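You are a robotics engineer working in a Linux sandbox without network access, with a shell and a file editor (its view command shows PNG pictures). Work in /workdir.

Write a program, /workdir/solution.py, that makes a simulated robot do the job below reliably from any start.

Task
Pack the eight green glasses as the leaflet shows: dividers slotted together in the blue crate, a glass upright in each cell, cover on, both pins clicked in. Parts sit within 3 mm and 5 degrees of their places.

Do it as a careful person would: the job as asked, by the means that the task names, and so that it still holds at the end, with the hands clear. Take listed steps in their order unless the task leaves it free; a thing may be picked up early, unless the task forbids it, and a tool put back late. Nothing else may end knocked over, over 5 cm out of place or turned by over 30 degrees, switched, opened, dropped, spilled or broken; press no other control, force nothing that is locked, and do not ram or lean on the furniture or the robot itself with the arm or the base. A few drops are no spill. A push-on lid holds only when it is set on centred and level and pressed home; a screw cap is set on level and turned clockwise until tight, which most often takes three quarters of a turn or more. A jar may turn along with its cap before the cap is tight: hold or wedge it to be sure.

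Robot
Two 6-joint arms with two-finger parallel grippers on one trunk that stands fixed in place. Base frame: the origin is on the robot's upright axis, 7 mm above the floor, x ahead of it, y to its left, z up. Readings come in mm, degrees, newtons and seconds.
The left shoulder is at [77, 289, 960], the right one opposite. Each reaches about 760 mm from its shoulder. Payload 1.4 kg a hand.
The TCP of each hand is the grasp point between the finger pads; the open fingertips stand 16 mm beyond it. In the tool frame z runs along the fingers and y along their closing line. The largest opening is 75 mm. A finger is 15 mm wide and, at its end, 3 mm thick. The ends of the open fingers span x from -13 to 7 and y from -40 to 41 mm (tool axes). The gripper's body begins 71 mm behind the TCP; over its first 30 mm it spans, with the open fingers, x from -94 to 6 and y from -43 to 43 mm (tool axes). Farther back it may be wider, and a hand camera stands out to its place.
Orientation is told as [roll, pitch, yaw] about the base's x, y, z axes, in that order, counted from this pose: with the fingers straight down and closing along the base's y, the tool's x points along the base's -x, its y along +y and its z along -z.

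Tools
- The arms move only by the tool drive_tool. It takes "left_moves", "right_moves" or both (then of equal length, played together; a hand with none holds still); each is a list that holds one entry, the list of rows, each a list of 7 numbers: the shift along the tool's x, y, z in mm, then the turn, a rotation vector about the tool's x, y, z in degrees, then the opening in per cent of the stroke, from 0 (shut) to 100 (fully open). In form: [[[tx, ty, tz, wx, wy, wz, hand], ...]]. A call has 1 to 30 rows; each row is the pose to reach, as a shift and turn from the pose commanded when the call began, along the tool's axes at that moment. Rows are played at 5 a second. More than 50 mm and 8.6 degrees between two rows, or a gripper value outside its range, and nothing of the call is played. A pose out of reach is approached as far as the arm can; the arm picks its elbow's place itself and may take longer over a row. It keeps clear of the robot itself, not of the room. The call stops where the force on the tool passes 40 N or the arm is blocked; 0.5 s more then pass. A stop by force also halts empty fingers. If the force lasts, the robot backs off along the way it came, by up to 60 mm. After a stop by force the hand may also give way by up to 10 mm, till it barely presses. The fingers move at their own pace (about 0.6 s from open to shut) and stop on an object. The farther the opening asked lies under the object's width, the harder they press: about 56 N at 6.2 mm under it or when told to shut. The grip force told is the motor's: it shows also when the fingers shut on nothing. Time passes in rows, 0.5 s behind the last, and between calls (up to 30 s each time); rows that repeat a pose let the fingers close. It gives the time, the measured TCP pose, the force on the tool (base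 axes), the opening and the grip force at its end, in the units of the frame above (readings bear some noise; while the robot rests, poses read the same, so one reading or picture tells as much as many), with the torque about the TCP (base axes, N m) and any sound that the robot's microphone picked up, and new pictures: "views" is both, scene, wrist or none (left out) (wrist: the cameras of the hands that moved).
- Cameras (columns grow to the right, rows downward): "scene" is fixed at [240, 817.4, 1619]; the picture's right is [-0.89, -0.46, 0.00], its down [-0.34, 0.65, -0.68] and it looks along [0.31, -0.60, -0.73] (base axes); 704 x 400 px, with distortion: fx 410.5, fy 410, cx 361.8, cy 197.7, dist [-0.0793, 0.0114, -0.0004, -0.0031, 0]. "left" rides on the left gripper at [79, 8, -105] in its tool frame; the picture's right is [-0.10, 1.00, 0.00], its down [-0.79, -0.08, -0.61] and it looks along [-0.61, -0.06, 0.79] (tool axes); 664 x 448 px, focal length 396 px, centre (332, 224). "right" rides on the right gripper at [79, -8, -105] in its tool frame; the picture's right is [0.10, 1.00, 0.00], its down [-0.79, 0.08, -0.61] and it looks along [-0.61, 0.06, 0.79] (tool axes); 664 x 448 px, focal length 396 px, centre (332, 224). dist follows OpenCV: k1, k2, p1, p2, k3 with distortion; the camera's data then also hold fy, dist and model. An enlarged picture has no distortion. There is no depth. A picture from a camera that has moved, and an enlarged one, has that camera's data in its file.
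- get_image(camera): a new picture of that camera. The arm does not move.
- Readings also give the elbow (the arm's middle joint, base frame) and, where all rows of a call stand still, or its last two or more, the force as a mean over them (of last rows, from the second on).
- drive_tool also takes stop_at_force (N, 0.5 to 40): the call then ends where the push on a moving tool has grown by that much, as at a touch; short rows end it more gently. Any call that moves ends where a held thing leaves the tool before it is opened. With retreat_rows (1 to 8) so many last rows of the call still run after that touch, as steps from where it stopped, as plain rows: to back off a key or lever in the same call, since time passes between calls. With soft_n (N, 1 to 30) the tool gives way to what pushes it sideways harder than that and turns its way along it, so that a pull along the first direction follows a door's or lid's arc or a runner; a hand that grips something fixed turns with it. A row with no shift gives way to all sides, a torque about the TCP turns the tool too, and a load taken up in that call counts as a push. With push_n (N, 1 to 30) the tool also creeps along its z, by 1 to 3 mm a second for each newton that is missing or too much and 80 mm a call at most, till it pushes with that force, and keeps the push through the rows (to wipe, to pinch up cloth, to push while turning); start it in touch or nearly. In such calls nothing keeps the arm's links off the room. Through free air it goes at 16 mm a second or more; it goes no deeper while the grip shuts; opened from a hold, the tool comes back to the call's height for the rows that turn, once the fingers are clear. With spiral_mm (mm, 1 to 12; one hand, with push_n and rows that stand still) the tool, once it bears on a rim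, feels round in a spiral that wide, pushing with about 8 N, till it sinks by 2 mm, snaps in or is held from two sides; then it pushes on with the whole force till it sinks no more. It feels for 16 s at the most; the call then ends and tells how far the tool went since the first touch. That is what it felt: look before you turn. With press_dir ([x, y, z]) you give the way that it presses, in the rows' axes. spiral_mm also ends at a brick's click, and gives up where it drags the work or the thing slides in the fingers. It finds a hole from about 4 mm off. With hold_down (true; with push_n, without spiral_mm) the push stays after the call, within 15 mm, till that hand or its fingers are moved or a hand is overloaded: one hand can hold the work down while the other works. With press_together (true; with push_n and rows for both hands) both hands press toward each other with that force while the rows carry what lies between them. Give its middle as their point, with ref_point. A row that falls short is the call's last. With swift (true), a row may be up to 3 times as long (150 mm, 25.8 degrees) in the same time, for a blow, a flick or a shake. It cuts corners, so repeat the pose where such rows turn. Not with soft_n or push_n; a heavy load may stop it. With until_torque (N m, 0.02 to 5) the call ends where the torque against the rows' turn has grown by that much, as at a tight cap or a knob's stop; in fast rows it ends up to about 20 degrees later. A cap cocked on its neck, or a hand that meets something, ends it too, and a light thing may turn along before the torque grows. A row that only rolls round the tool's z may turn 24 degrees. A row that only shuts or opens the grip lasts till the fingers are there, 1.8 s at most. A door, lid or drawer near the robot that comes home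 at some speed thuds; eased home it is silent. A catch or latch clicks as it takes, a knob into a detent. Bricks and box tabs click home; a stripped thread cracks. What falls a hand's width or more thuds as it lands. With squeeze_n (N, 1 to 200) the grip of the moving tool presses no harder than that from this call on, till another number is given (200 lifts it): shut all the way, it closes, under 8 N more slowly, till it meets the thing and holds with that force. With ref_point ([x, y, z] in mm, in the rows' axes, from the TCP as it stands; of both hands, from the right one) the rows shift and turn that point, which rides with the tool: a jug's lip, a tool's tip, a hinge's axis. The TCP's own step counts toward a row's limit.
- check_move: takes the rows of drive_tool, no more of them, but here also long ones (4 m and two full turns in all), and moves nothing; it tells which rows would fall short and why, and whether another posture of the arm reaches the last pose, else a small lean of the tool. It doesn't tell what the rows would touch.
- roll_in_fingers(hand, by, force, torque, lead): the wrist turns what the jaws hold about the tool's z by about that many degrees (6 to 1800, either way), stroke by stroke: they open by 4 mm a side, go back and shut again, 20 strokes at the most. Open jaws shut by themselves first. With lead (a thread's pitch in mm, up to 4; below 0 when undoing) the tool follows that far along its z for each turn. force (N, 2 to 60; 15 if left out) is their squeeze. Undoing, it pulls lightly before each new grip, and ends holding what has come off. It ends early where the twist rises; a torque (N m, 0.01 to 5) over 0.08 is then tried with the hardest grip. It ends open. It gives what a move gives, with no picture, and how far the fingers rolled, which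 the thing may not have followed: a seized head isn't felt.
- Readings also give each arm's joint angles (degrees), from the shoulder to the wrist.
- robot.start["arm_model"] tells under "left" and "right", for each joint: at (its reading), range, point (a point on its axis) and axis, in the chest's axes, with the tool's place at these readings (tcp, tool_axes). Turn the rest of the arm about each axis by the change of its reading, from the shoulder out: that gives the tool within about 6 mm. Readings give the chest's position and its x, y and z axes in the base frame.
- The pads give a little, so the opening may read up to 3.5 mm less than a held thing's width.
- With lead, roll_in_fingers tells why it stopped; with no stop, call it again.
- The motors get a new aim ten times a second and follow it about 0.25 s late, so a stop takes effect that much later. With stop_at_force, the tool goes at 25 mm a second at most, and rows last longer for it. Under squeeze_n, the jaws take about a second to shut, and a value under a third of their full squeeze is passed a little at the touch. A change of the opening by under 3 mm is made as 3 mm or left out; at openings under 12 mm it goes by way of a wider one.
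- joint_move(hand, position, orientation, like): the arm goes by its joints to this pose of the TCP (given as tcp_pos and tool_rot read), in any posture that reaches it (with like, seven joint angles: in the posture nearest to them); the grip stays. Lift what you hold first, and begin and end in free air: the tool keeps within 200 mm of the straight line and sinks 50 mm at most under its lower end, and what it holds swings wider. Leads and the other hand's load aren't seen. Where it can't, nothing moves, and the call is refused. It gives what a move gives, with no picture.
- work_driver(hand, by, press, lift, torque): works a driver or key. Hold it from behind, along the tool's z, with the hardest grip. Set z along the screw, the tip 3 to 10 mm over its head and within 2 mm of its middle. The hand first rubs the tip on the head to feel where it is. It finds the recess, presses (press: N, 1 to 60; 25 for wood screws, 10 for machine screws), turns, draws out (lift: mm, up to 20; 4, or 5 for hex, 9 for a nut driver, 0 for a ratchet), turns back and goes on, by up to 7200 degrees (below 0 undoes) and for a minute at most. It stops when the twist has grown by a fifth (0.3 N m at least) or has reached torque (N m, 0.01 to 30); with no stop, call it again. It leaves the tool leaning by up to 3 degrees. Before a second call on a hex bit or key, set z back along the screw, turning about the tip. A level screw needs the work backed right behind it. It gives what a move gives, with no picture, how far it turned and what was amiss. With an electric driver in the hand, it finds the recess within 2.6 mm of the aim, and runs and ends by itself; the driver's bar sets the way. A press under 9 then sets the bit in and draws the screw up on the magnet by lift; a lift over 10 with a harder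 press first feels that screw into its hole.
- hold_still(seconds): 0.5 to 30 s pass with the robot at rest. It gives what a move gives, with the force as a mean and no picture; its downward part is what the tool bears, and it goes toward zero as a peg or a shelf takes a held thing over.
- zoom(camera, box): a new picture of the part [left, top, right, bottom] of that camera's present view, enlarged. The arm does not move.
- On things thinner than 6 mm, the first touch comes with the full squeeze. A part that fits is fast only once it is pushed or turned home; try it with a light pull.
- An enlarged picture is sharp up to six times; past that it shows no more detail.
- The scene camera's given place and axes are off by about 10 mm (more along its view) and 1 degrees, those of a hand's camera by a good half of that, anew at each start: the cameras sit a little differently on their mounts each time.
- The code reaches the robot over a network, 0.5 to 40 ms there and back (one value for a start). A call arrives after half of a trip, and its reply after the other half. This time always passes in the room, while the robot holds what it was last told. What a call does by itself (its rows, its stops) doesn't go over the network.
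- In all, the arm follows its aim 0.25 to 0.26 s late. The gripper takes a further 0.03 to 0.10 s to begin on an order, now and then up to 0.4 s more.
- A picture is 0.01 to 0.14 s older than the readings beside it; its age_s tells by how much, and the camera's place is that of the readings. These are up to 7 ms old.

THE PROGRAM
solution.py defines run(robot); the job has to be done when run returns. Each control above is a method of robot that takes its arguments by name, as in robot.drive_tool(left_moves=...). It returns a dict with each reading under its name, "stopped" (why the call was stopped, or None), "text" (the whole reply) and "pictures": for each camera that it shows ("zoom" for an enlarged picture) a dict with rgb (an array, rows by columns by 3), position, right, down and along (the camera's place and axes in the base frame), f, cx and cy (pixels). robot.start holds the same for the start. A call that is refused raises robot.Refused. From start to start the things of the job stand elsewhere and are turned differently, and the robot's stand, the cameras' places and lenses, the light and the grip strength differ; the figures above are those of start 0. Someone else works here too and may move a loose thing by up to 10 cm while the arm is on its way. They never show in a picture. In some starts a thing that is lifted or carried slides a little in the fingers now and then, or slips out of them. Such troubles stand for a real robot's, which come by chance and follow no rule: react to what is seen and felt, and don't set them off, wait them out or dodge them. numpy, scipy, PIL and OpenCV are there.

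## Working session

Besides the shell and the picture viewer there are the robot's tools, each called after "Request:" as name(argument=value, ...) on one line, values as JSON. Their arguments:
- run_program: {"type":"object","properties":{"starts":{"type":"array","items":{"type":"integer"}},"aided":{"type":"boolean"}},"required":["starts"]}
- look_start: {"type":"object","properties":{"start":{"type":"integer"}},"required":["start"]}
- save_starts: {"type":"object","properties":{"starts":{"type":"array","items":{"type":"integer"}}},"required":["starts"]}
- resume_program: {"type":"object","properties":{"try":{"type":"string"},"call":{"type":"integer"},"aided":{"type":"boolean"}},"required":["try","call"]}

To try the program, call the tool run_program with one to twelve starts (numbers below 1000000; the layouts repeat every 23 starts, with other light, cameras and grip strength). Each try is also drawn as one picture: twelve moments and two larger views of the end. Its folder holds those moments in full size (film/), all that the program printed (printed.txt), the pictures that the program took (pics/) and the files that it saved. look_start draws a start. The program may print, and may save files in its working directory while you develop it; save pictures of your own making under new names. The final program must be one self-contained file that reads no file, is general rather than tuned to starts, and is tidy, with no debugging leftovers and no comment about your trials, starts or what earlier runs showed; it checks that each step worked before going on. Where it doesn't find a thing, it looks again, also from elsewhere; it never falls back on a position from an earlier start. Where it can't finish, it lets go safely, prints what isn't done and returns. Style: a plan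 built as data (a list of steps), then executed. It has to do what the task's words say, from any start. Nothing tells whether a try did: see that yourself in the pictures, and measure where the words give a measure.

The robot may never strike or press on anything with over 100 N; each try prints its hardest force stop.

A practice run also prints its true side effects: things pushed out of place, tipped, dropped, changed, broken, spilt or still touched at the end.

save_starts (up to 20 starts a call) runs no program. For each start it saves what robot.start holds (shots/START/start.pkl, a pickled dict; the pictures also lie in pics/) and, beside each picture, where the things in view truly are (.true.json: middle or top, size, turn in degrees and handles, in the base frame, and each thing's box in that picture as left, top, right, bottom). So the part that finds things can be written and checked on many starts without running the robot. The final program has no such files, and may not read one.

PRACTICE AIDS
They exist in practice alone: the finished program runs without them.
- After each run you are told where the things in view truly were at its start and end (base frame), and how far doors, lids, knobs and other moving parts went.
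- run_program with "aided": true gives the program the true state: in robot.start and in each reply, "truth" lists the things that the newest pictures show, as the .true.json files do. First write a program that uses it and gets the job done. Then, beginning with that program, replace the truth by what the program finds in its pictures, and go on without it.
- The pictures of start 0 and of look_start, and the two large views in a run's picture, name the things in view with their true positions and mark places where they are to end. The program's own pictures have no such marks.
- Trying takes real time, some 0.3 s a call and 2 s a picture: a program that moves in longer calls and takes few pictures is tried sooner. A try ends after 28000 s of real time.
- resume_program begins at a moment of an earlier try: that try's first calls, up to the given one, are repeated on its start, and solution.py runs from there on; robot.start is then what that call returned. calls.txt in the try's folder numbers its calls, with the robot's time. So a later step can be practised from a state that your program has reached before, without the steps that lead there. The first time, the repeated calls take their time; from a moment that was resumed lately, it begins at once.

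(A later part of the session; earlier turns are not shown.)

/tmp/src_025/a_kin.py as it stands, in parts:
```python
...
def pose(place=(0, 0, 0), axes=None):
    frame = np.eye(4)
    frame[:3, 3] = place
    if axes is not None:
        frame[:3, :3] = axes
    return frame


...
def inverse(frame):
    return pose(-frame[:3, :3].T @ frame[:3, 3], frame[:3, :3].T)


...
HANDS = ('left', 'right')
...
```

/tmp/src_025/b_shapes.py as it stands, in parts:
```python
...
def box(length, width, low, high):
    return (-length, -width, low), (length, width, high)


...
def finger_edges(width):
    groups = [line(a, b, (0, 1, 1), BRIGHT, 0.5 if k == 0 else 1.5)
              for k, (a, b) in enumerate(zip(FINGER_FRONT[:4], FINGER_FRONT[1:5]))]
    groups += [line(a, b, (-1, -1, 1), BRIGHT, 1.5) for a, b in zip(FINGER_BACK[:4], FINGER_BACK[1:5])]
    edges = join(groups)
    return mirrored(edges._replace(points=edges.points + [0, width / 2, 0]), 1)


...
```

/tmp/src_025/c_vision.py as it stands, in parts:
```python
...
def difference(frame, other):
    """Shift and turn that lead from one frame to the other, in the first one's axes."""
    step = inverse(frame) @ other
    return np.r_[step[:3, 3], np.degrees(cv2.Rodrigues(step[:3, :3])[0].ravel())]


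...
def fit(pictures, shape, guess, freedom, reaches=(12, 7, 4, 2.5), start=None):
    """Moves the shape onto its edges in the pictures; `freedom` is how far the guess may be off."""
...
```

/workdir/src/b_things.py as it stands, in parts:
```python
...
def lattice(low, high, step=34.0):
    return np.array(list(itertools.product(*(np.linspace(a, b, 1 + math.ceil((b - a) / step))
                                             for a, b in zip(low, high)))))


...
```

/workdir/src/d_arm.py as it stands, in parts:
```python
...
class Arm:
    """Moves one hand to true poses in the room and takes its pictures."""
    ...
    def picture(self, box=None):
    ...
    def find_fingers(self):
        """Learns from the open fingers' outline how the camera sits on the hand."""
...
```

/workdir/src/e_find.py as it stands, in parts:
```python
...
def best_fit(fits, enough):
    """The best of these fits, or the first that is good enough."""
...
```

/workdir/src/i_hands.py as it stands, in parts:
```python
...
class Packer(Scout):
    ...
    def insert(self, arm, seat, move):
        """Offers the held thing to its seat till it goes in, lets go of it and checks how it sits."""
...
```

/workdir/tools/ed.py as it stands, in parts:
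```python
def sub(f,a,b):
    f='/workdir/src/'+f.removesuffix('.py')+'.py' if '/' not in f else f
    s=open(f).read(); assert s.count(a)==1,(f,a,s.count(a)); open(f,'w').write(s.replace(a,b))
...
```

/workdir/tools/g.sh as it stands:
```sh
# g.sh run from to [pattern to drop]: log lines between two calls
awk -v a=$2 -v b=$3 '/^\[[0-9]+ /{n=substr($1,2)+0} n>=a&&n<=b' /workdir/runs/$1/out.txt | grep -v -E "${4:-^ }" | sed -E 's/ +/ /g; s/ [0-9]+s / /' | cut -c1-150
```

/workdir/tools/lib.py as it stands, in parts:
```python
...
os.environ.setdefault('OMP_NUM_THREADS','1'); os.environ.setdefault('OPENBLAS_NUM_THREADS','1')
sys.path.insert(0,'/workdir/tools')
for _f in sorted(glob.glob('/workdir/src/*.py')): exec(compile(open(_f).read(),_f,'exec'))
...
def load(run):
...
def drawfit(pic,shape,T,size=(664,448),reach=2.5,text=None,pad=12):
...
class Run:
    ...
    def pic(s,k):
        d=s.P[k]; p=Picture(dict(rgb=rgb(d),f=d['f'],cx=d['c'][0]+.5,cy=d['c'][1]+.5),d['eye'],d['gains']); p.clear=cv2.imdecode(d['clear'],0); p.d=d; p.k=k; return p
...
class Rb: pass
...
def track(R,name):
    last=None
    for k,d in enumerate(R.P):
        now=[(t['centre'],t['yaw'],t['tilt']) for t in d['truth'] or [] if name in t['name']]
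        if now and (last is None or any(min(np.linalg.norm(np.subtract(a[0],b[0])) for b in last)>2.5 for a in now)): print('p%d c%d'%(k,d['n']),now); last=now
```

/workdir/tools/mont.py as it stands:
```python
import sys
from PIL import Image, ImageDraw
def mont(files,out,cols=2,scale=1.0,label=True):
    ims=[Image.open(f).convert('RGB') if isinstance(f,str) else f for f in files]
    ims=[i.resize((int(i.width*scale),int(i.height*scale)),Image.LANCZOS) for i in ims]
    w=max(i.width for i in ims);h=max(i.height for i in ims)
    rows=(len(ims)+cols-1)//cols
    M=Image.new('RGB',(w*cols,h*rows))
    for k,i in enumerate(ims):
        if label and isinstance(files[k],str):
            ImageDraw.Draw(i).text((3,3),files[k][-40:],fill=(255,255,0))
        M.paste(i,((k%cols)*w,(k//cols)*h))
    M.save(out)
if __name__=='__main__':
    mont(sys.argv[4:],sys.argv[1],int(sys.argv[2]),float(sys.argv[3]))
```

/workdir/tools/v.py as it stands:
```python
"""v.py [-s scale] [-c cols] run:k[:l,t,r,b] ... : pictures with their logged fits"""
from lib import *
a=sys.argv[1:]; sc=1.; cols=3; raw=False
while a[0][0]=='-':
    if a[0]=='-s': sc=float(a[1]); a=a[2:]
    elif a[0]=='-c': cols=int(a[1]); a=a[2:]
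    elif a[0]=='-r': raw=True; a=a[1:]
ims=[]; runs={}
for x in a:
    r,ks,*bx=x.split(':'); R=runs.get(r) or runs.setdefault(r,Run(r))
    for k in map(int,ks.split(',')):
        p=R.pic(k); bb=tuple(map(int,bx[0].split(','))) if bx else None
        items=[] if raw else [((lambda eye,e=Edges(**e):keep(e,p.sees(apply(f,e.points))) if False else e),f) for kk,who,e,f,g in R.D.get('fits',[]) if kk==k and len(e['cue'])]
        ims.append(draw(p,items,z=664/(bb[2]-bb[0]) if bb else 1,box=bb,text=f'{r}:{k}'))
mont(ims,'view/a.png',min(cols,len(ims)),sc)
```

View /workdir/view/a.png

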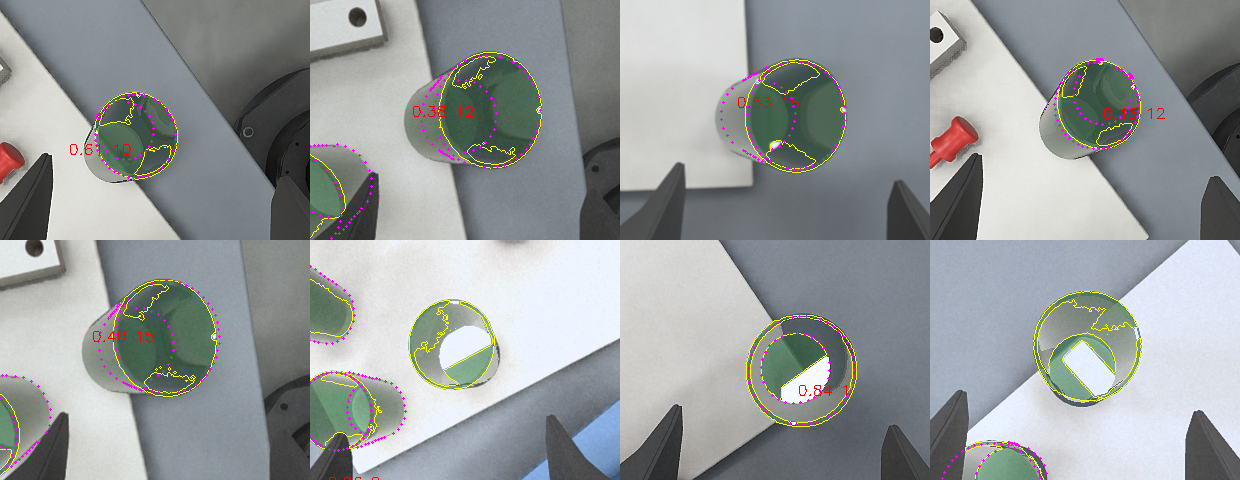

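```bash
cd /workdir && cat src/d_arm.py
```

```text
# ---------------------------------------------------------------- one arm

class Trouble(Exception):
    """A step did not go as planned."""


STIFFNESS = np.radians([80.0, 80.0, 80.0, 10.0, 10.0, 10.0])  # N m per degree
FRICTION = np.array([0.24, 0.33, 0.22, 0.16, 0.18, 0.18])  # degrees by which each joint trails its command
PLAY = 0.14  # degrees to either side by which the first joint's motor turns before the arm follows
# What makes the hand lie elsewhere than it is read: the foot's shift and tilt, the joints' offsets,
# the sag of three joints under their load, the first joint's play and the fingers' seat.
USUAL_ERRORS = np.r_[np.zeros(11), 0.03, 0.05, 0.25, -1.0, np.zeros(6)]
ERROR_SPREAD = np.r_[[5.0] * 3, [0.6] * 2, [1.0] * 3, [3.0] * 3, 0.02, 0.03, 0.15, 0.25, [1.0] * 3, [0.4] * 3]
Sighting = namedtuple('Sighting', 'joints lag crate weight')


def weight_torques(hand, joints):
    """The arm's own weight on shoulder, elbow and wrist, in N m."""
    _, at, axes = chain(hand, joints)
    places = np.array([(at[1] + at[2]) / 2, (at[2] + at[3]) / 2, 0.25 * at[3] + 0.75 * at[4] - 55 * axes[4],
                       at[4] + 55 * axes[5]])
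    weights = np.array([1.47, 0.98, 0.47, 1.1]) * 0.00981
    out = np.array([axes[1, 1], -axes[1, 0], 0.0])
    return np.array([weights[k:] @ (places[k:] - at[k + 1]) @ out for k in range(3)])


def true_pose(hand, joints, lag, errors):
    true = joints + errors[5:11] + np.clip(lag, -0.35, 0.35) * np.r_[errors[14], [-0.08] * 5]
    true[1:4] += errors[11:14] * weight_torques(hand, joints)
    foot = pose(ARM_FOOT[hand] + errors[:3], turn((errors[3], errors[4], 0))) @ pose(-ARM_FOOT[hand])
    return foot @ forward(hand, true) @ nudge(errors[15:])


def camera_pose(data):
    left, _, right = np.linalg.svd(np.array([data['right'], data['down'], data['along']]).T)
    return pose(data['position'], left @ right)


def eased(length):
    """Shares of a way that is `length` full rows long, with a gentle start and end."""
    steps = np.r_[0.4, np.ones(max(0, math.ceil(length - 1.1))), 0.5, 0.2] if length > 0.6 else np.ones(1)
    return np.cumsum(steps) / steps.sum()


class Arm:
    """Moves one hand to true poses in the room and takes its pictures."""

    def __init__(self, robot, hand):
        self.robot, self.hand = robot, hand
        self.errors, self.room = USUAL_ERRORS.copy(), np.eye(4)
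        self.heard, self.bearing = '', 0.0
        self.read(robot.start)
        self.aim, self.opening = self.reading, self.width
        self.told_mount = inverse(self.reading) @ camera_pose(robot.start['pictures'][hand])
        self.mount = self.told_mount
        self.greys = []
        self.held = None
        self.grasp = self.hold = np.eye(4)  # the held thing's pose in the hand: as last seen well, and as last seen

    def read(self, reply):
        self.reading = pose(reply[self.hand + '_tcp_pos'], axes_of(reply[self.hand + '_tool_rot']))
        self.width = reply[self.hand + '_gripper_width']
        self.posture = reply[self.hand + '_joint angles']
        self.heard += reply.get('text', '')
        self.bearing = np.clip(self.bearing, self.joints[0] - PLAY, self.joints[0] + PLAY)

    @property
    def joints(self):
        return backward(self.hand, self.reading)[0]

    @property
    def lag(self):
        """How far the first joint trails its motor, and the other motors their commands."""
        joints = self.joints
        return np.r_[joints[0] - self.bearing, backward(self.hand, self.aim)[0][1:] - joints[1:]]

    @property
    def tool(self):
        return self.room @ true_pose(self.hand, self.joints, self.lag, self.errors)

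    @property
    def holding(self):
        return self.held is not None and self.width > 0.4 * self.held.kind.widths.min()

    def tool_at(self, joints):
        return self.room @ true_pose(self.hand, joints, np.zeros(6), self.errors)

    def reach(self, tools):
        """Roughly the joints for many true poses, and the room left to the arm's limits."""
        foot = self.room @ pose(ARM_FOOT[self.hand] + self.errors[:3], turn((*self.errors[3:5], 0)))
        offsets = self.errors[5:11] + np.r_[0, self.errors[11:14] * [10, 5, 0.5], 0, 0]
        return backward(self.hand, pose(ARM_FOOT[self.hand]) @ inverse(foot) @ tools, offsets)

    def joints_for(self, goal):
        joints = self.reach(goal)[0]
        for _ in range(3):
            joints = joints + self.reach(goal)[0] - self.reach(self.tool_at(joints))[0]
        return joints

    def relax(self):
        """Commands the pose at which the hand is; after that the commanded pose is known exactly."""
        self.aim = self.reading
        with contextlib.suppress(self.robot.Refused):
            self.read(self.robot.joint_move(hand=self.hand, position=self.aim[:3, 3].tolist(),
                                            orientation=rpy_of(self.aim).tolist(), like=list(self.posture)))

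    def play(self, aims, **options):
        """Commands these poses, one to a row."""
        path = [self.aim]
        for aim in aims:
            start, step = path[-1], difference(path[-1], aim)
            parts = max(1, math.ceil(max(np.linalg.norm(step[:3]) / 48, np.linalg.norm(step[3:]) / 8.3)))
            path += [start @ nudge(step * (k + 1) / parts) for k in range(parts)]
        opening = float(np.clip(100 * self.opening / STROKE, 0, 100))
        for first in range(1, len(path), 30):
            rows = [difference(self.aim, aim).tolist() + [opening] for aim in path[first:first + 30]]
            reply = self.robot.drive_tool(**{self.hand + '_moves': [rows]}, **options)
            self.read(reply)
            self.aim = path[first:first + 30][-1]
            if reply['stopped'] or 'out of reach' in reply['text']:
                self.relax()
            if reply['stopped']:
                raise Trouble(f'the {self.hand} arm was stopped: {reply["stopped"]}')

    def give(self, joints, force, point=(0, 0, 0)):
        """How far the commands must lead the joints for this point of the tool to exert that force."""
        tool, at, axes = chain(self.hand, joints)
        return np.cross(axes, apply(tool, point) - at) @ force / 1000 / STIFFNESS

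    def follow(self, way, **options):
        if self.held:
            middle = apply(self.hold, self.held.kind.middle)
            way = [joints + self.give(joints, UP * self.held.kind.weight, middle) for joints in way]
        self.play([forward(self.hand, joints) for joints in way], **options)

    def slide(self, goal, pace=12.0):
        """Goes straight to a true pose, `pace` mm a row, leading each joint by its friction."""
        start = self.tool
        step = difference(start, goal)
        length = max(np.linalg.norm(step[:3]) / pace, np.linalg.norm(step[3:]) / 5)
        way = np.array([self.joints_for(start @ nudge(step * share)) for share in (0, *eased(length))])
        self.follow(way[1:] + np.clip((way[1:] - way[0]) / 0.1, -1, 1) * FRICTION)

    def misses(self, goal):
        """How far the hand, or each point of what it holds, is from where it would be at this pose."""
        points = apply(self.hold, self.held.kind.hull) if self.held else [(0, 0, 10)]
        return apply(goal, points) - apply(self.tool, points)

    def near(self, goal, within):
        misses = self.misses(goal)
        return np.hypot(*misses.T[:2]).max() < within and abs(misses[:, 2].mean()) < 1.5 * within

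    def settle(self, goal, within=0.8, pace=12.0):
        """Goes to a true pose in free air until it is that near to it."""
        extra = np.zeros(3)
        for attempt in range(7):
            if self.near(goal, within + 0.08 * attempt):
                break
            extra += 0.4 * np.clip(self.misses(goal).mean(0), -3, 3) * (attempt > 0)
            self.slide(pose(extra) @ goal, pace)

    def home_in(self, see_goal, within):
        """Looks and corrects until a picture shows the hand at the goal that `see_goal` finds in it."""
        for attempt in range(4):
            goal = see_goal(self.picture())
            if self.near(goal, within * (1.2 + 0.3 * attempt)):
                break
            self.settle(goal, within)
            if not self.near(goal, within + 2):  # something is in the way
                break

    def press(self, force):
        """Presses straight down with about this force."""
        lead = self.give(self.joints, -UP * force, (0, 0, 10))
        start, end = backward(self.hand, self.aim)[0], self.joints + lead + np.clip(lead, -FRICTION, FRICTION)
        self.follow([start + (end - start) * share for share in (*eased(abs(end - start).max() / 1.2), 1)])

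    def grip(self, width, **options):
        rows = 2 + int(abs(width - self.width) / 20)
        self.opening = width
        self.play([self.aim] * rows, **options)

    def picture(self, box=None):
        if box is None:
            data = self.robot.get_image(camera=self.hand)['pictures'][self.hand]
            self.reading = camera_pose(data) @ inverse(self.told_mount)
            grey = np.median(np.asarray(data['rgb'])[-10:, 260:400].reshape(-1, 3), 0) + 1.0
            self.greys.append(grey / grey.mean())
        else:
            data = self.robot.zoom(camera=self.hand, box=box)['pictures']['zoom']
        picture = Picture(data, self.tool @ self.mount, 1 / np.median(self.greys, 0))
        picture.hide([apply(self.tool, hull) for hull in gripper_hulls(self.width)])
        return picture

    def find_fingers(self):
        """Learns from the open fingers' outline how the camera sits on the hand."""
        picture = self.picture()
        picture.eye, picture.clear[:] = self.told_mount, 1
        edges = finger_edges(self.width)
        starts = [pose(self.told_mount[:3, :3] @ offset)
                  for offset in itertools.product((0, -4, 4), (0, -4, 4), (0, -10, 10))]
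        for start in starts:
            found = fit([picture], lambda eye: edges, np.eye(4), (8, 8, 8, 0.3, 0.3, 0.3), (16, 10, 6, 3, 2), start)
            if found.share > 0.82:
                self.mount = inverse(found.frame) @ self.told_mount
                return True
        return False

    def sighting(self, seen, spread):
        """A record of the crate's pose in the camera's frame, from where the arm is now."""
        spread = spread * 0.5 + np.diag([0.3, 0.3, 0.3, 0.06, 0.06, 0.06]) ** 2
        return Sighting(self.joints, self.lag, self.mount @ seen, np.linalg.cholesky(np.linalg.inv(spread)).T)

    def calibrate(self, sightings):
        """Finds the arm's errors with which all sightings show one level crate; gives it and their misses."""
        def seen(errors):
            return [true_pose(self.hand, s.joints, s.lag, errors) @ s.crate for s in sightings]

        first = levelled(seen(self.errors)[-1])

        def crate(x):
            return first @ nudge([*x[-4:-1], 0, 0, x[-1]])

        def misses(x):
            return [difference(facing(crate(x), frame), frame) for frame in seen(USUAL_ERRORS + x[:-4] * ERROR_SPREAD)]

        def cost(x):
            return np.concatenate([s.weight @ miss for s, miss in zip(sightings, misses(x))] + [x[:-4]])

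        def lengths(costs):
            return np.linalg.norm(costs[:6 * len(sightings)].reshape(-1, 6), axis=1)

        x = np.r_[(self.errors - USUAL_ERRORS) / ERROR_SPREAD, np.zeros(4)]
        for robust in (False, False, True, True):
            now = cost(x)
            slopes = np.array([(cost(x + step) - now) / 0.01 for step in 0.01 * np.eye(len(x))]).T
            trust = np.ones(len(now))
            if robust:
                trust[:6 * len(sightings)] = np.repeat(1 / np.hypot(1, lengths(now) / 5), 6)
            x -= np.linalg.lstsq(slopes * trust[:, None], now * trust, rcond=None)[0]
        self.errors = USUAL_ERRORS + x[:-4] * ERROR_SPREAD
        return crate(x), lengths(cost(x))
```

```bash
cd /workdir && python3 tools/v.py -r -s 0.6 46:0,1,2,3,4,5; grep -n "def finger_edges" -B3 -A25 src/*.py | cut -c1-170 | sed 's/^src[^ ]*py-//'
```

```text
259-STROKE = 75.0
260-
261-
src/b_shapes.py:262:def finger_edges(width):
263-    groups = [line(a, b, (0, 1, 1), BRIGHT, 0.5 if k == 0 else 1.5)
264-              for k, (a, b) in enumerate(zip(FINGER_FRONT[:4], FINGER_FRONT[1:5]))]
265-    groups += [line(a, b, (-1, -1, 1), BRIGHT, 1.5) for a, b in zip(FINGER_BACK[:4], FINGER_BACK[1:5])]
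266-    edges = join(groups)
267-    return mirrored(edges._replace(points=edges.points + [0, width / 2, 0]), 1)
268-
269-
270-def gripper_hulls(width):
271-    """Convex pieces of the gripper that its own camera sees."""
272-    pieces = [np.r_[FINGER_FRONT[:4], FINGER_BACK[:4]], np.r_[FINGER_FRONT[3:], FINGER_BACK[3:], [(12.4, 0, -67)]]]
273-    hulls = [(piece + [0, width / 2, 0]) * [1, sign, 1] for piece in pieces for sign in (1, -1)]
274-    return hulls + [corners((-20, width / 2 - 36, -80), (12.6, width / 2 + 19, -67.5)),
275-                    corners((-20, -35, -85), (13.4, 44, -77))]
276-
277-
278-def hand_balls():
279-    """The shut hand as balls (x, y, z, radius) in the tool frame, and how each moves as the hand opens."""
280-    balls, spread = [], []
281-    for z in (15, 10, 4, -4, -12, -22, -35, -50, -65):
282-        front, thick = (np.interp(-z, -FINGER_FRONT[1:, 2], FINGER_FRONT[1:, k]) for k in (0, 1))
283-        back = np.interp(-z, -FINGER_BACK[1:, 2], FINGER_BACK[1:, 0])
284-        for x, y, sign in itertools.product((front, (2 * front + back) / 3, back), (0, thick), (1, -1)):
285-            balls.append((x, sign * y, z, 0))
286-            spread.append((0, sign / 2, 0, 0))
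287-    return np.r_[balls, HAND_BODY], np.r_[spread, 0 * HAND_BODY]
```

View /workdir/view/a.png

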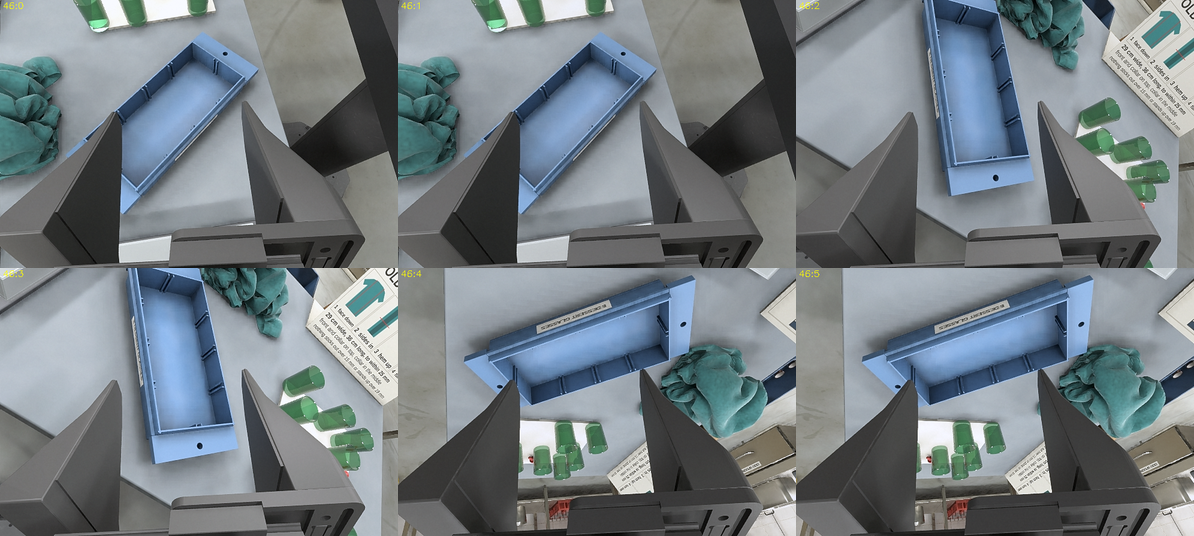

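```bash
cd /workdir && ls shots | tr '\n' ' '; ls runs/027_start46 runs/027_start46/pics | head -20; cat > tools/q.py <<'E'
from lib import *
R=Run('46'); ims=[]
for k in (1,3,5,7):
    p=R.pic(k); mount=inverse(p.d['tool'])@p.eye; p.eye=mount; p.clear[:]=1
    edges=finger_edges(p.d['width']); res=[]
    for off in itertools.product((0,-4,4),(0,-4,4),(0,-10,10)):
        f=fit([p],lambda e:edges,np.eye(4),(8,8,8,.3,.3,.3),(16,10,6,3,2),pose(mount[:3,:3]@off)); res.append(f)
    f=max(res,key=lambda f:f.share); print(k,p.d['width'],p.focal,p.centre,[round(x.share,2) for x in res],difference(np.eye(4),f.frame))
    g=fit([p],lambda e:edges,np.eye(4),(8,8,8,2,2,2),(6,3,2),f.frame); print(g.share,difference(np.eye(4),g.frame))
    ims.append(drawfit(p,lambda e:edges,f.frame,reach=2))
mont(ims,'view/a.png',2)
E
python3 tools/q.py
```

```text
0 1 10 11 12 13 14 15 16 17 18 19 2 23 24 3 38 4 46 5 6 7 8 9 runs/027_start46:
calls.txt
dev.pkl
film
film.png
out.txt
pics
printed.txt
solution.py

runs/027_start46/pics:
000_left.json
000_left.png
000_right.json
000_right.png
000_scene.json
000_scene.png
007_left.json
007_left.png
008_left.json
1 74.9 396.5 [331.5 223.5] [0.06, 0.08, 0.06, 0.11, 0.18, 0.09, 0.06, 0.05, 0.06, 0.07, 0.12, 0.06, 0.08, 0.17, 0.13, 0.06, 0.09, 0.07, 0.05, 0.05, 0.07, 0.07, 0.06, 0.07, 0.06, 0.06, 0.06] [10.64 -1.04 -0.28  0.12  0.19  0.  ]
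0.18446601941747573 [10.82 -0.53 -0.15  0.07  0.68  0.55]
3 74.9 396.5 [331.5 223.5] [0.13, 0.18, 0.13, 0.17, 0.12, 0.16, 0.14, 0.16, 0.17, 0.12, 0.07, 0.14, 0.11, 0.17, 0.17, 0.07, 0.05, 0.18, 0.22, 0.17, 0.19, 0.2, 0.16, 0.18, 0.14, 0.15, 0.18] [ 0.05  5.63 -2.67 -0.1   0.06  0.07]
0.19902912621359223 [ 0.22  6.07 -2.64  0.22  0.6   0.6 ]
5 74.9 396.5 [331.5 223.5] [0.2, 0.17, 0.15, 0.16, 0.23, 0.2, 0.13, 0.14, 0.17, 0.11, 0.15, 0.19, 0.16, 0.22, 0.13, 0.17, 0.12, 0.15, 0.15, 0.13, 0.17, 0.16, 0.19, 0.17, 0.15, 0.13, 0.14] [ 9.35 -0.96 -4.24 -0.03 -0.26  0.14]
0.22330097087378642 [ 9.52 -0.53 -3.79  0.53  0.09  1.17]
7 74.9 396.5 [331.5 223.5] [0.18, 0.11, 0.13, 0.11, 0.16, 0.15, 0.14, 0.16, 0.23, 0.12, 0.15, 0.19, 0.1, 0.3, 0.12, 0.19, 0.14, 0.18, 0.12, 0.1, 0.16, 0.08, 0.08, 0.15, 0.15, 0.09, 0.16] [ 13.48  -3.42 -13.62   0.53   0.63  -0.18]
0.3106796116504854 [ 13.5   -3.54 -13.49   0.96   0.5   -0.08]
```

View /workdir/view/a.png

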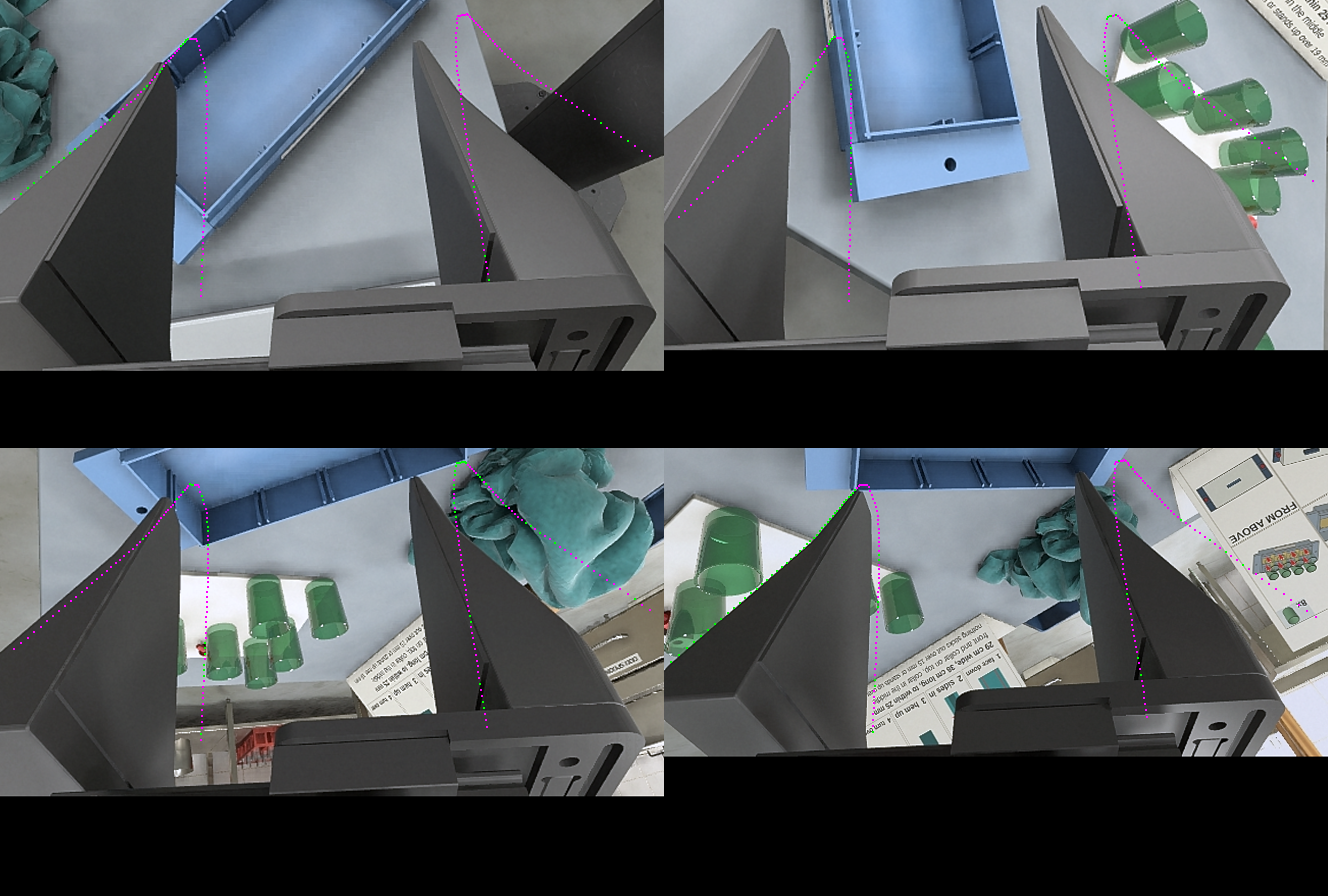

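Request:
save_starts(starts=[920,921,922,923,924,925,926,927,928,929,930,931,932,933,934,935,936,937,938,939])

```text
shots/920: start.pkl, pics/000_scene.true.json, pics/000_right.true.json, pics/000_left.true.json
shots/921: start.pkl, pics/000_scene.true.json, pics/000_right.true.json, pics/000_left.true.json
shots/922: start.pkl, pics/000_scene.true.json, pics/000_right.true.json, pics/000_left.true.json
shots/923: start.pkl, pics/000_scene.true.json, pics/000_right.true.json, pics/000_left.true.json
shots/924: start.pkl, pics/000_scene.true.json, pics/000_right.true.json, pics/000_left.true.json
shots/925: start.pkl, pics/000_scene.true.json, pics/000_right.true.json, pics/000_left.true.json
shots/926: start.pkl, pics/000_scene.true.json, pics/000_right.true.json, pics/000_left.true.json
shots/927: start.pkl, pics/000_scene.true.json, pics/000_right.true.json, pics/000_left.true.json
shots/928: start.pkl, pics/000_scene.true.json, pics/000_right.true.json, pics/000_left.true.json
shots/929: start.pkl, pics/000_scene.true.json, pics/000_right.true.json, pics/000_left.true.json
shots/930: start.pkl, pics/000_scene.true.json, pics/000_right.true.json, pics/000_left.true.json
shots/931: start.pkl, pics/000_scene.true.json, pics/000_right.true.json, pics/000_left.true.json
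shots/932: start.pkl, pics/000_scene.true.json, pics/000_right.true.json, pics/000_left.true.json
shots/933: start.pkl, pics/000_scene.true.json, pics/000_right.true.json, pics/000_left.true.json
shots/934: start.pkl, pics/000_scene.true.json, pics/000_right.true.json, pics/000_left.true.json
shots/935: start.pkl, pics/000_scene.true.json, pics/000_right.true.json, pics/000_left.true.json
shots/936: start.pkl, pics/000_scene.true.json, pics/000_right.true.json, pics/000_left.true.json
shots/937: start.pkl, pics/000_scene.true.json, pics/000_right.true.json, pics/000_left.true.json
shots/938: start.pkl, pics/000_scene.true.json, pics/000_right.true.json, pics/000_left.true.json
shots/939: start.pkl, pics/000_scene.true.json, pics/000_right.true.json, pics/000_left.true.json
```

Request:
save_starts(starts=[943,944,945,946,947,948,949,950,951,952,953,954,955,956,957,958,959,960,961,962])

```text
shots/943: start.pkl, pics/000_scene.true.json, pics/000_right.true.json, pics/000_left.true.json
shots/944: start.pkl, pics/000_scene.true.json, pics/000_right.true.json, pics/000_left.true.json
shots/945: start.pkl, pics/000_scene.true.json, pics/000_right.true.json, pics/000_left.true.json
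shots/946: start.pkl, pics/000_scene.true.json, pics/000_right.true.json, pics/000_left.true.json
shots/947: start.pkl, pics/000_scene.true.json, pics/000_right.true.json, pics/000_left.true.json
shots/948: start.pkl, pics/000_scene.true.json, pics/000_right.true.json, pics/000_left.true.json
shots/949: start.pkl, pics/000_scene.true.json, pics/000_right.true.json, pics/000_left.true.json
shots/950: start.pkl, pics/000_scene.true.json, pics/000_right.true.json, pics/000_left.true.json
shots/951: start.pkl, pics/000_scene.true.json, pics/000_right.true.json, pics/000_left.true.json
shots/952: start.pkl, pics/000_scene.true.json, pics/000_right.true.json, pics/000_left.true.json
shots/953: start.pkl, pics/000_scene.true.json, pics/000_right.true.json, pics/000_left.true.json
shots/954: start.pkl, pics/000_scene.true.json, pics/000_right.true.json, pics/000_left.true.json
shots/955: start.pkl, pics/000_scene.true.json, pics/000_right.true.json, pics/000_left.true.json
shots/956: start.pkl, pics/000_scene.true.json, pics/000_right.true.json, pics/000_left.true.json
shots/957: start.pkl, pics/000_scene.true.json, pics/000_right.true.json, pics/000_left.true.json
shots/958: start.pkl, pics/000_scene.true.json, pics/000_right.true.json, pics/000_left.true.json
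shots/959: start.pkl, pics/000_scene.true.json, pics/000_right.true.json, pics/000_left.true.json
shots/960: start.pkl, pics/000_scene.true.json, pics/000_right.true.json, pics/000_left.true.json
shots/961: start.pkl, pics/000_scene.true.json, pics/000_right.true.json, pics/000_left.true.json
shots/962: start.pkl, pics/000_scene.true.json, pics/000_right.true.json, pics/000_left.true.json
```

```bash
cd /workdir && cat > tools/t_fing.py <<'E'
from lib import *
out=[]
for f in sorted(glob.glob('shots/*/start.pkl')):
    r=Rb(); r.start=pickle.load(open(f,'rb')); r.get_image=lambda camera:r.start
    for h in HANDS:
        a=Arm(r,h); t=time.time()
        if len(sys.argv)>1:
            ok=a.find_fingers(); out.append(np.r_[difference(a.told_mount,a.mount),ok,time.time()-t])
            if not ok: print(f,h)
            continue
        p=a.picture(); p.eye=a.told_mount; p.clear[:]=1; edges=finger_edges(a.width)
        offs=sorted(lattice(*box(20,20,-30,30),5),key=lambda o:np.linalg.norm(o/[1,1,1.6]))
        offs=[o for o in offs if o[2]%10==0]
        b=best_fit((fit([p],lambda e:edges,pose(a.told_mount[:3,:3]@o),(8,8,8,.3,.3,.3),(16,10,6,3,2)) for o in offs),.82)
        d=difference(a.told_mount,inverse(b.frame)@a.told_mount); out.append(np.r_[d,b.share,time.time()-t])
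        if b.share<.82 or np.linalg.norm(d[:3])>16: print(f,h,out[-1])
out=np.array(out); ok=out[:,6]>.6; print(len(out),ok.sum(),out[ok].mean(0),out[ok].std(0),abs(out[ok]).max(0),out[:,7].max())
E
python3 tools/t_fing.py; grep -n "def lattice" -A6 src/*.py | sed 's/^src[^ ]*py-//'; grep -n "def box" -A4 src/*.py| sed 's/^src[^ ]*py-//'
```

```text
shots/927/start.pkl right [  4.96  -3.19 -15.47   0.56  -0.11   0.08   0.94   0.09]
shots/944/start.pkl right [-3.07 -4.91 16.95  0.39  0.04 -0.08  0.87  0.05]
shots/949/start.pkl left [-1.92  0.93 16.73 -0.26  0.14  0.56  0.95  0.14]
128 128 [ 0.41  0.34  1.26  0.09 -0.02  0.    0.94  0.03] [3.42 3.06 6.92 0.38 0.37 0.43 0.04 0.03] [11.26 10.6  16.95  0.98  0.9   1.1   1.    0.25] 0.2534661293029785
src/b_things.py:22:def lattice(low, high, step=34.0):
23-    return np.array(list(itertools.product(*(np.linspace(a, b, 1 + math.ceil((b - a) / step))
24-                                             for a, b in zip(low, high)))))
25-
26-
27-@dataclass(eq=False)
28-class Kind:
src/b_shapes.py:40:def box(length, width, low, high):
41-    return (-length, -width, low), (length, width, high)
42-
43-
44-def corners(low, high):
```

```bash
cd /workdir && cat tools/ed.py && cat > /tmp/e.py <<'E'
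import sys; sys.path.insert(0,'/workdir/tools')
from ed import *
sub('d_arm','''        starts = [pose(self.told_mount[:3, :3] @ offset)
                  for offset in itertools.product((0, -4, 4), (0, -4, 4), (0, -10, 10))]
        for start in starts:
            found = fit([picture], lambda eye: edges, np.eye(4), (8, 8, 8, 0.3, 0.3, 0.3), (16, 10, 6, 3, 2), start)
''','''        for offset in sorted(lattice(*box(15, 15, -10, 10), 5), key=np.linalg.norm):
            guess = pose(self.told_mount[:3, :3] @ (offset * [1, 1, 2]))
            found = fit([picture], lambda eye: edges, guess, (8, 8, 8, 0.3, 0.3, 0.3), (16, 10, 6, 3, 2))
''')
E
python3 /tmp/e.py; python3 tools/t_fing.py 1; bash tools/g.sh 027_start11 765 830 '  fit' ; cat > tools/q.py <<'E'
from lib import *
track(Run('11'),'cover')
E
python3 tools/q.py; python3 tools/v.py -r -s 0.65 11:226,227,228,229,230,231
```

```text
def sub(f,a,b):
    f='/workdir/src/'+f.removesuffix('.py')+'.py' if '/' not in f else f
    s=open(f).read(); assert s.count(a)==1,(f,a,s.count(a)); open(f,'w').write(s.replace(a,b))
def between(f,a,z,b):
    f='/workdir/src/'+f.removesuffix('.py')+'.py' if '/' not in f else f
    s=open(f).read(); assert s.count(a)==1,(f,a,s.count(a)); i=s.index(a); j=s.index(z,i+1) if z else len(s); open(f,'w').write(s[:i]+b+s[j:])
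128 128 [ 0.41  0.34  1.25  0.09 -0.02  0.    1.    0.03] [3.42 3.06 6.92 0.38 0.37 0.43 0.   0.04] [11.26 10.6  17.    0.97  0.9   1.1   1.    0.27] 0.2700982093811035
[765 p220] offer -> True (0, 0, 0) 0.7
[770 p221] insert -> TRUE [array([-0.9, -0.2, 0. , 0. ])]
[770 p221] LOCATE_CRATE left
[772 p222] locate_crate -> [435.6 58.5 736.7] -79.45616677326827
[772 p222] CARRY cover 1 call 772 cpu 55
[774 p223] ROUTE call 774 cpu 55
[776 p224] TAKE left cover [462.6 352.1 777.3] tilt 0 lean 5 cost 0.5 grip 7
[785 p227] see_held -> width 13.9 true-est [ 1.7 1.1 -1.4] yaw -0.6 tilt 0/0.2
[785 p227] take -> width 13.9 lag [ 0. -0.6 -1.4 0.8 -0.1 0.1]
[786 p227] TEXT drive_tool stopped in row 11 (left hand): the held thing left the tool; the commanded pose is now the measured one stopped in row 11 (
the left arm was stopped: stopped in row 11 (left hand): the held thing left the tool; the commanded pose is now the measured one
[793 p229] CARRY cover 1 call 793 cpu 57
p0 c6 [([468.0, 352.0, 775.0], 16.0, 0)]
p227 c785 [([467.0, 351.0, 827.0], 16.0, 0)]
p228 c791 [([489.0, 204.0, 802.0], -49.0, 32)]
```

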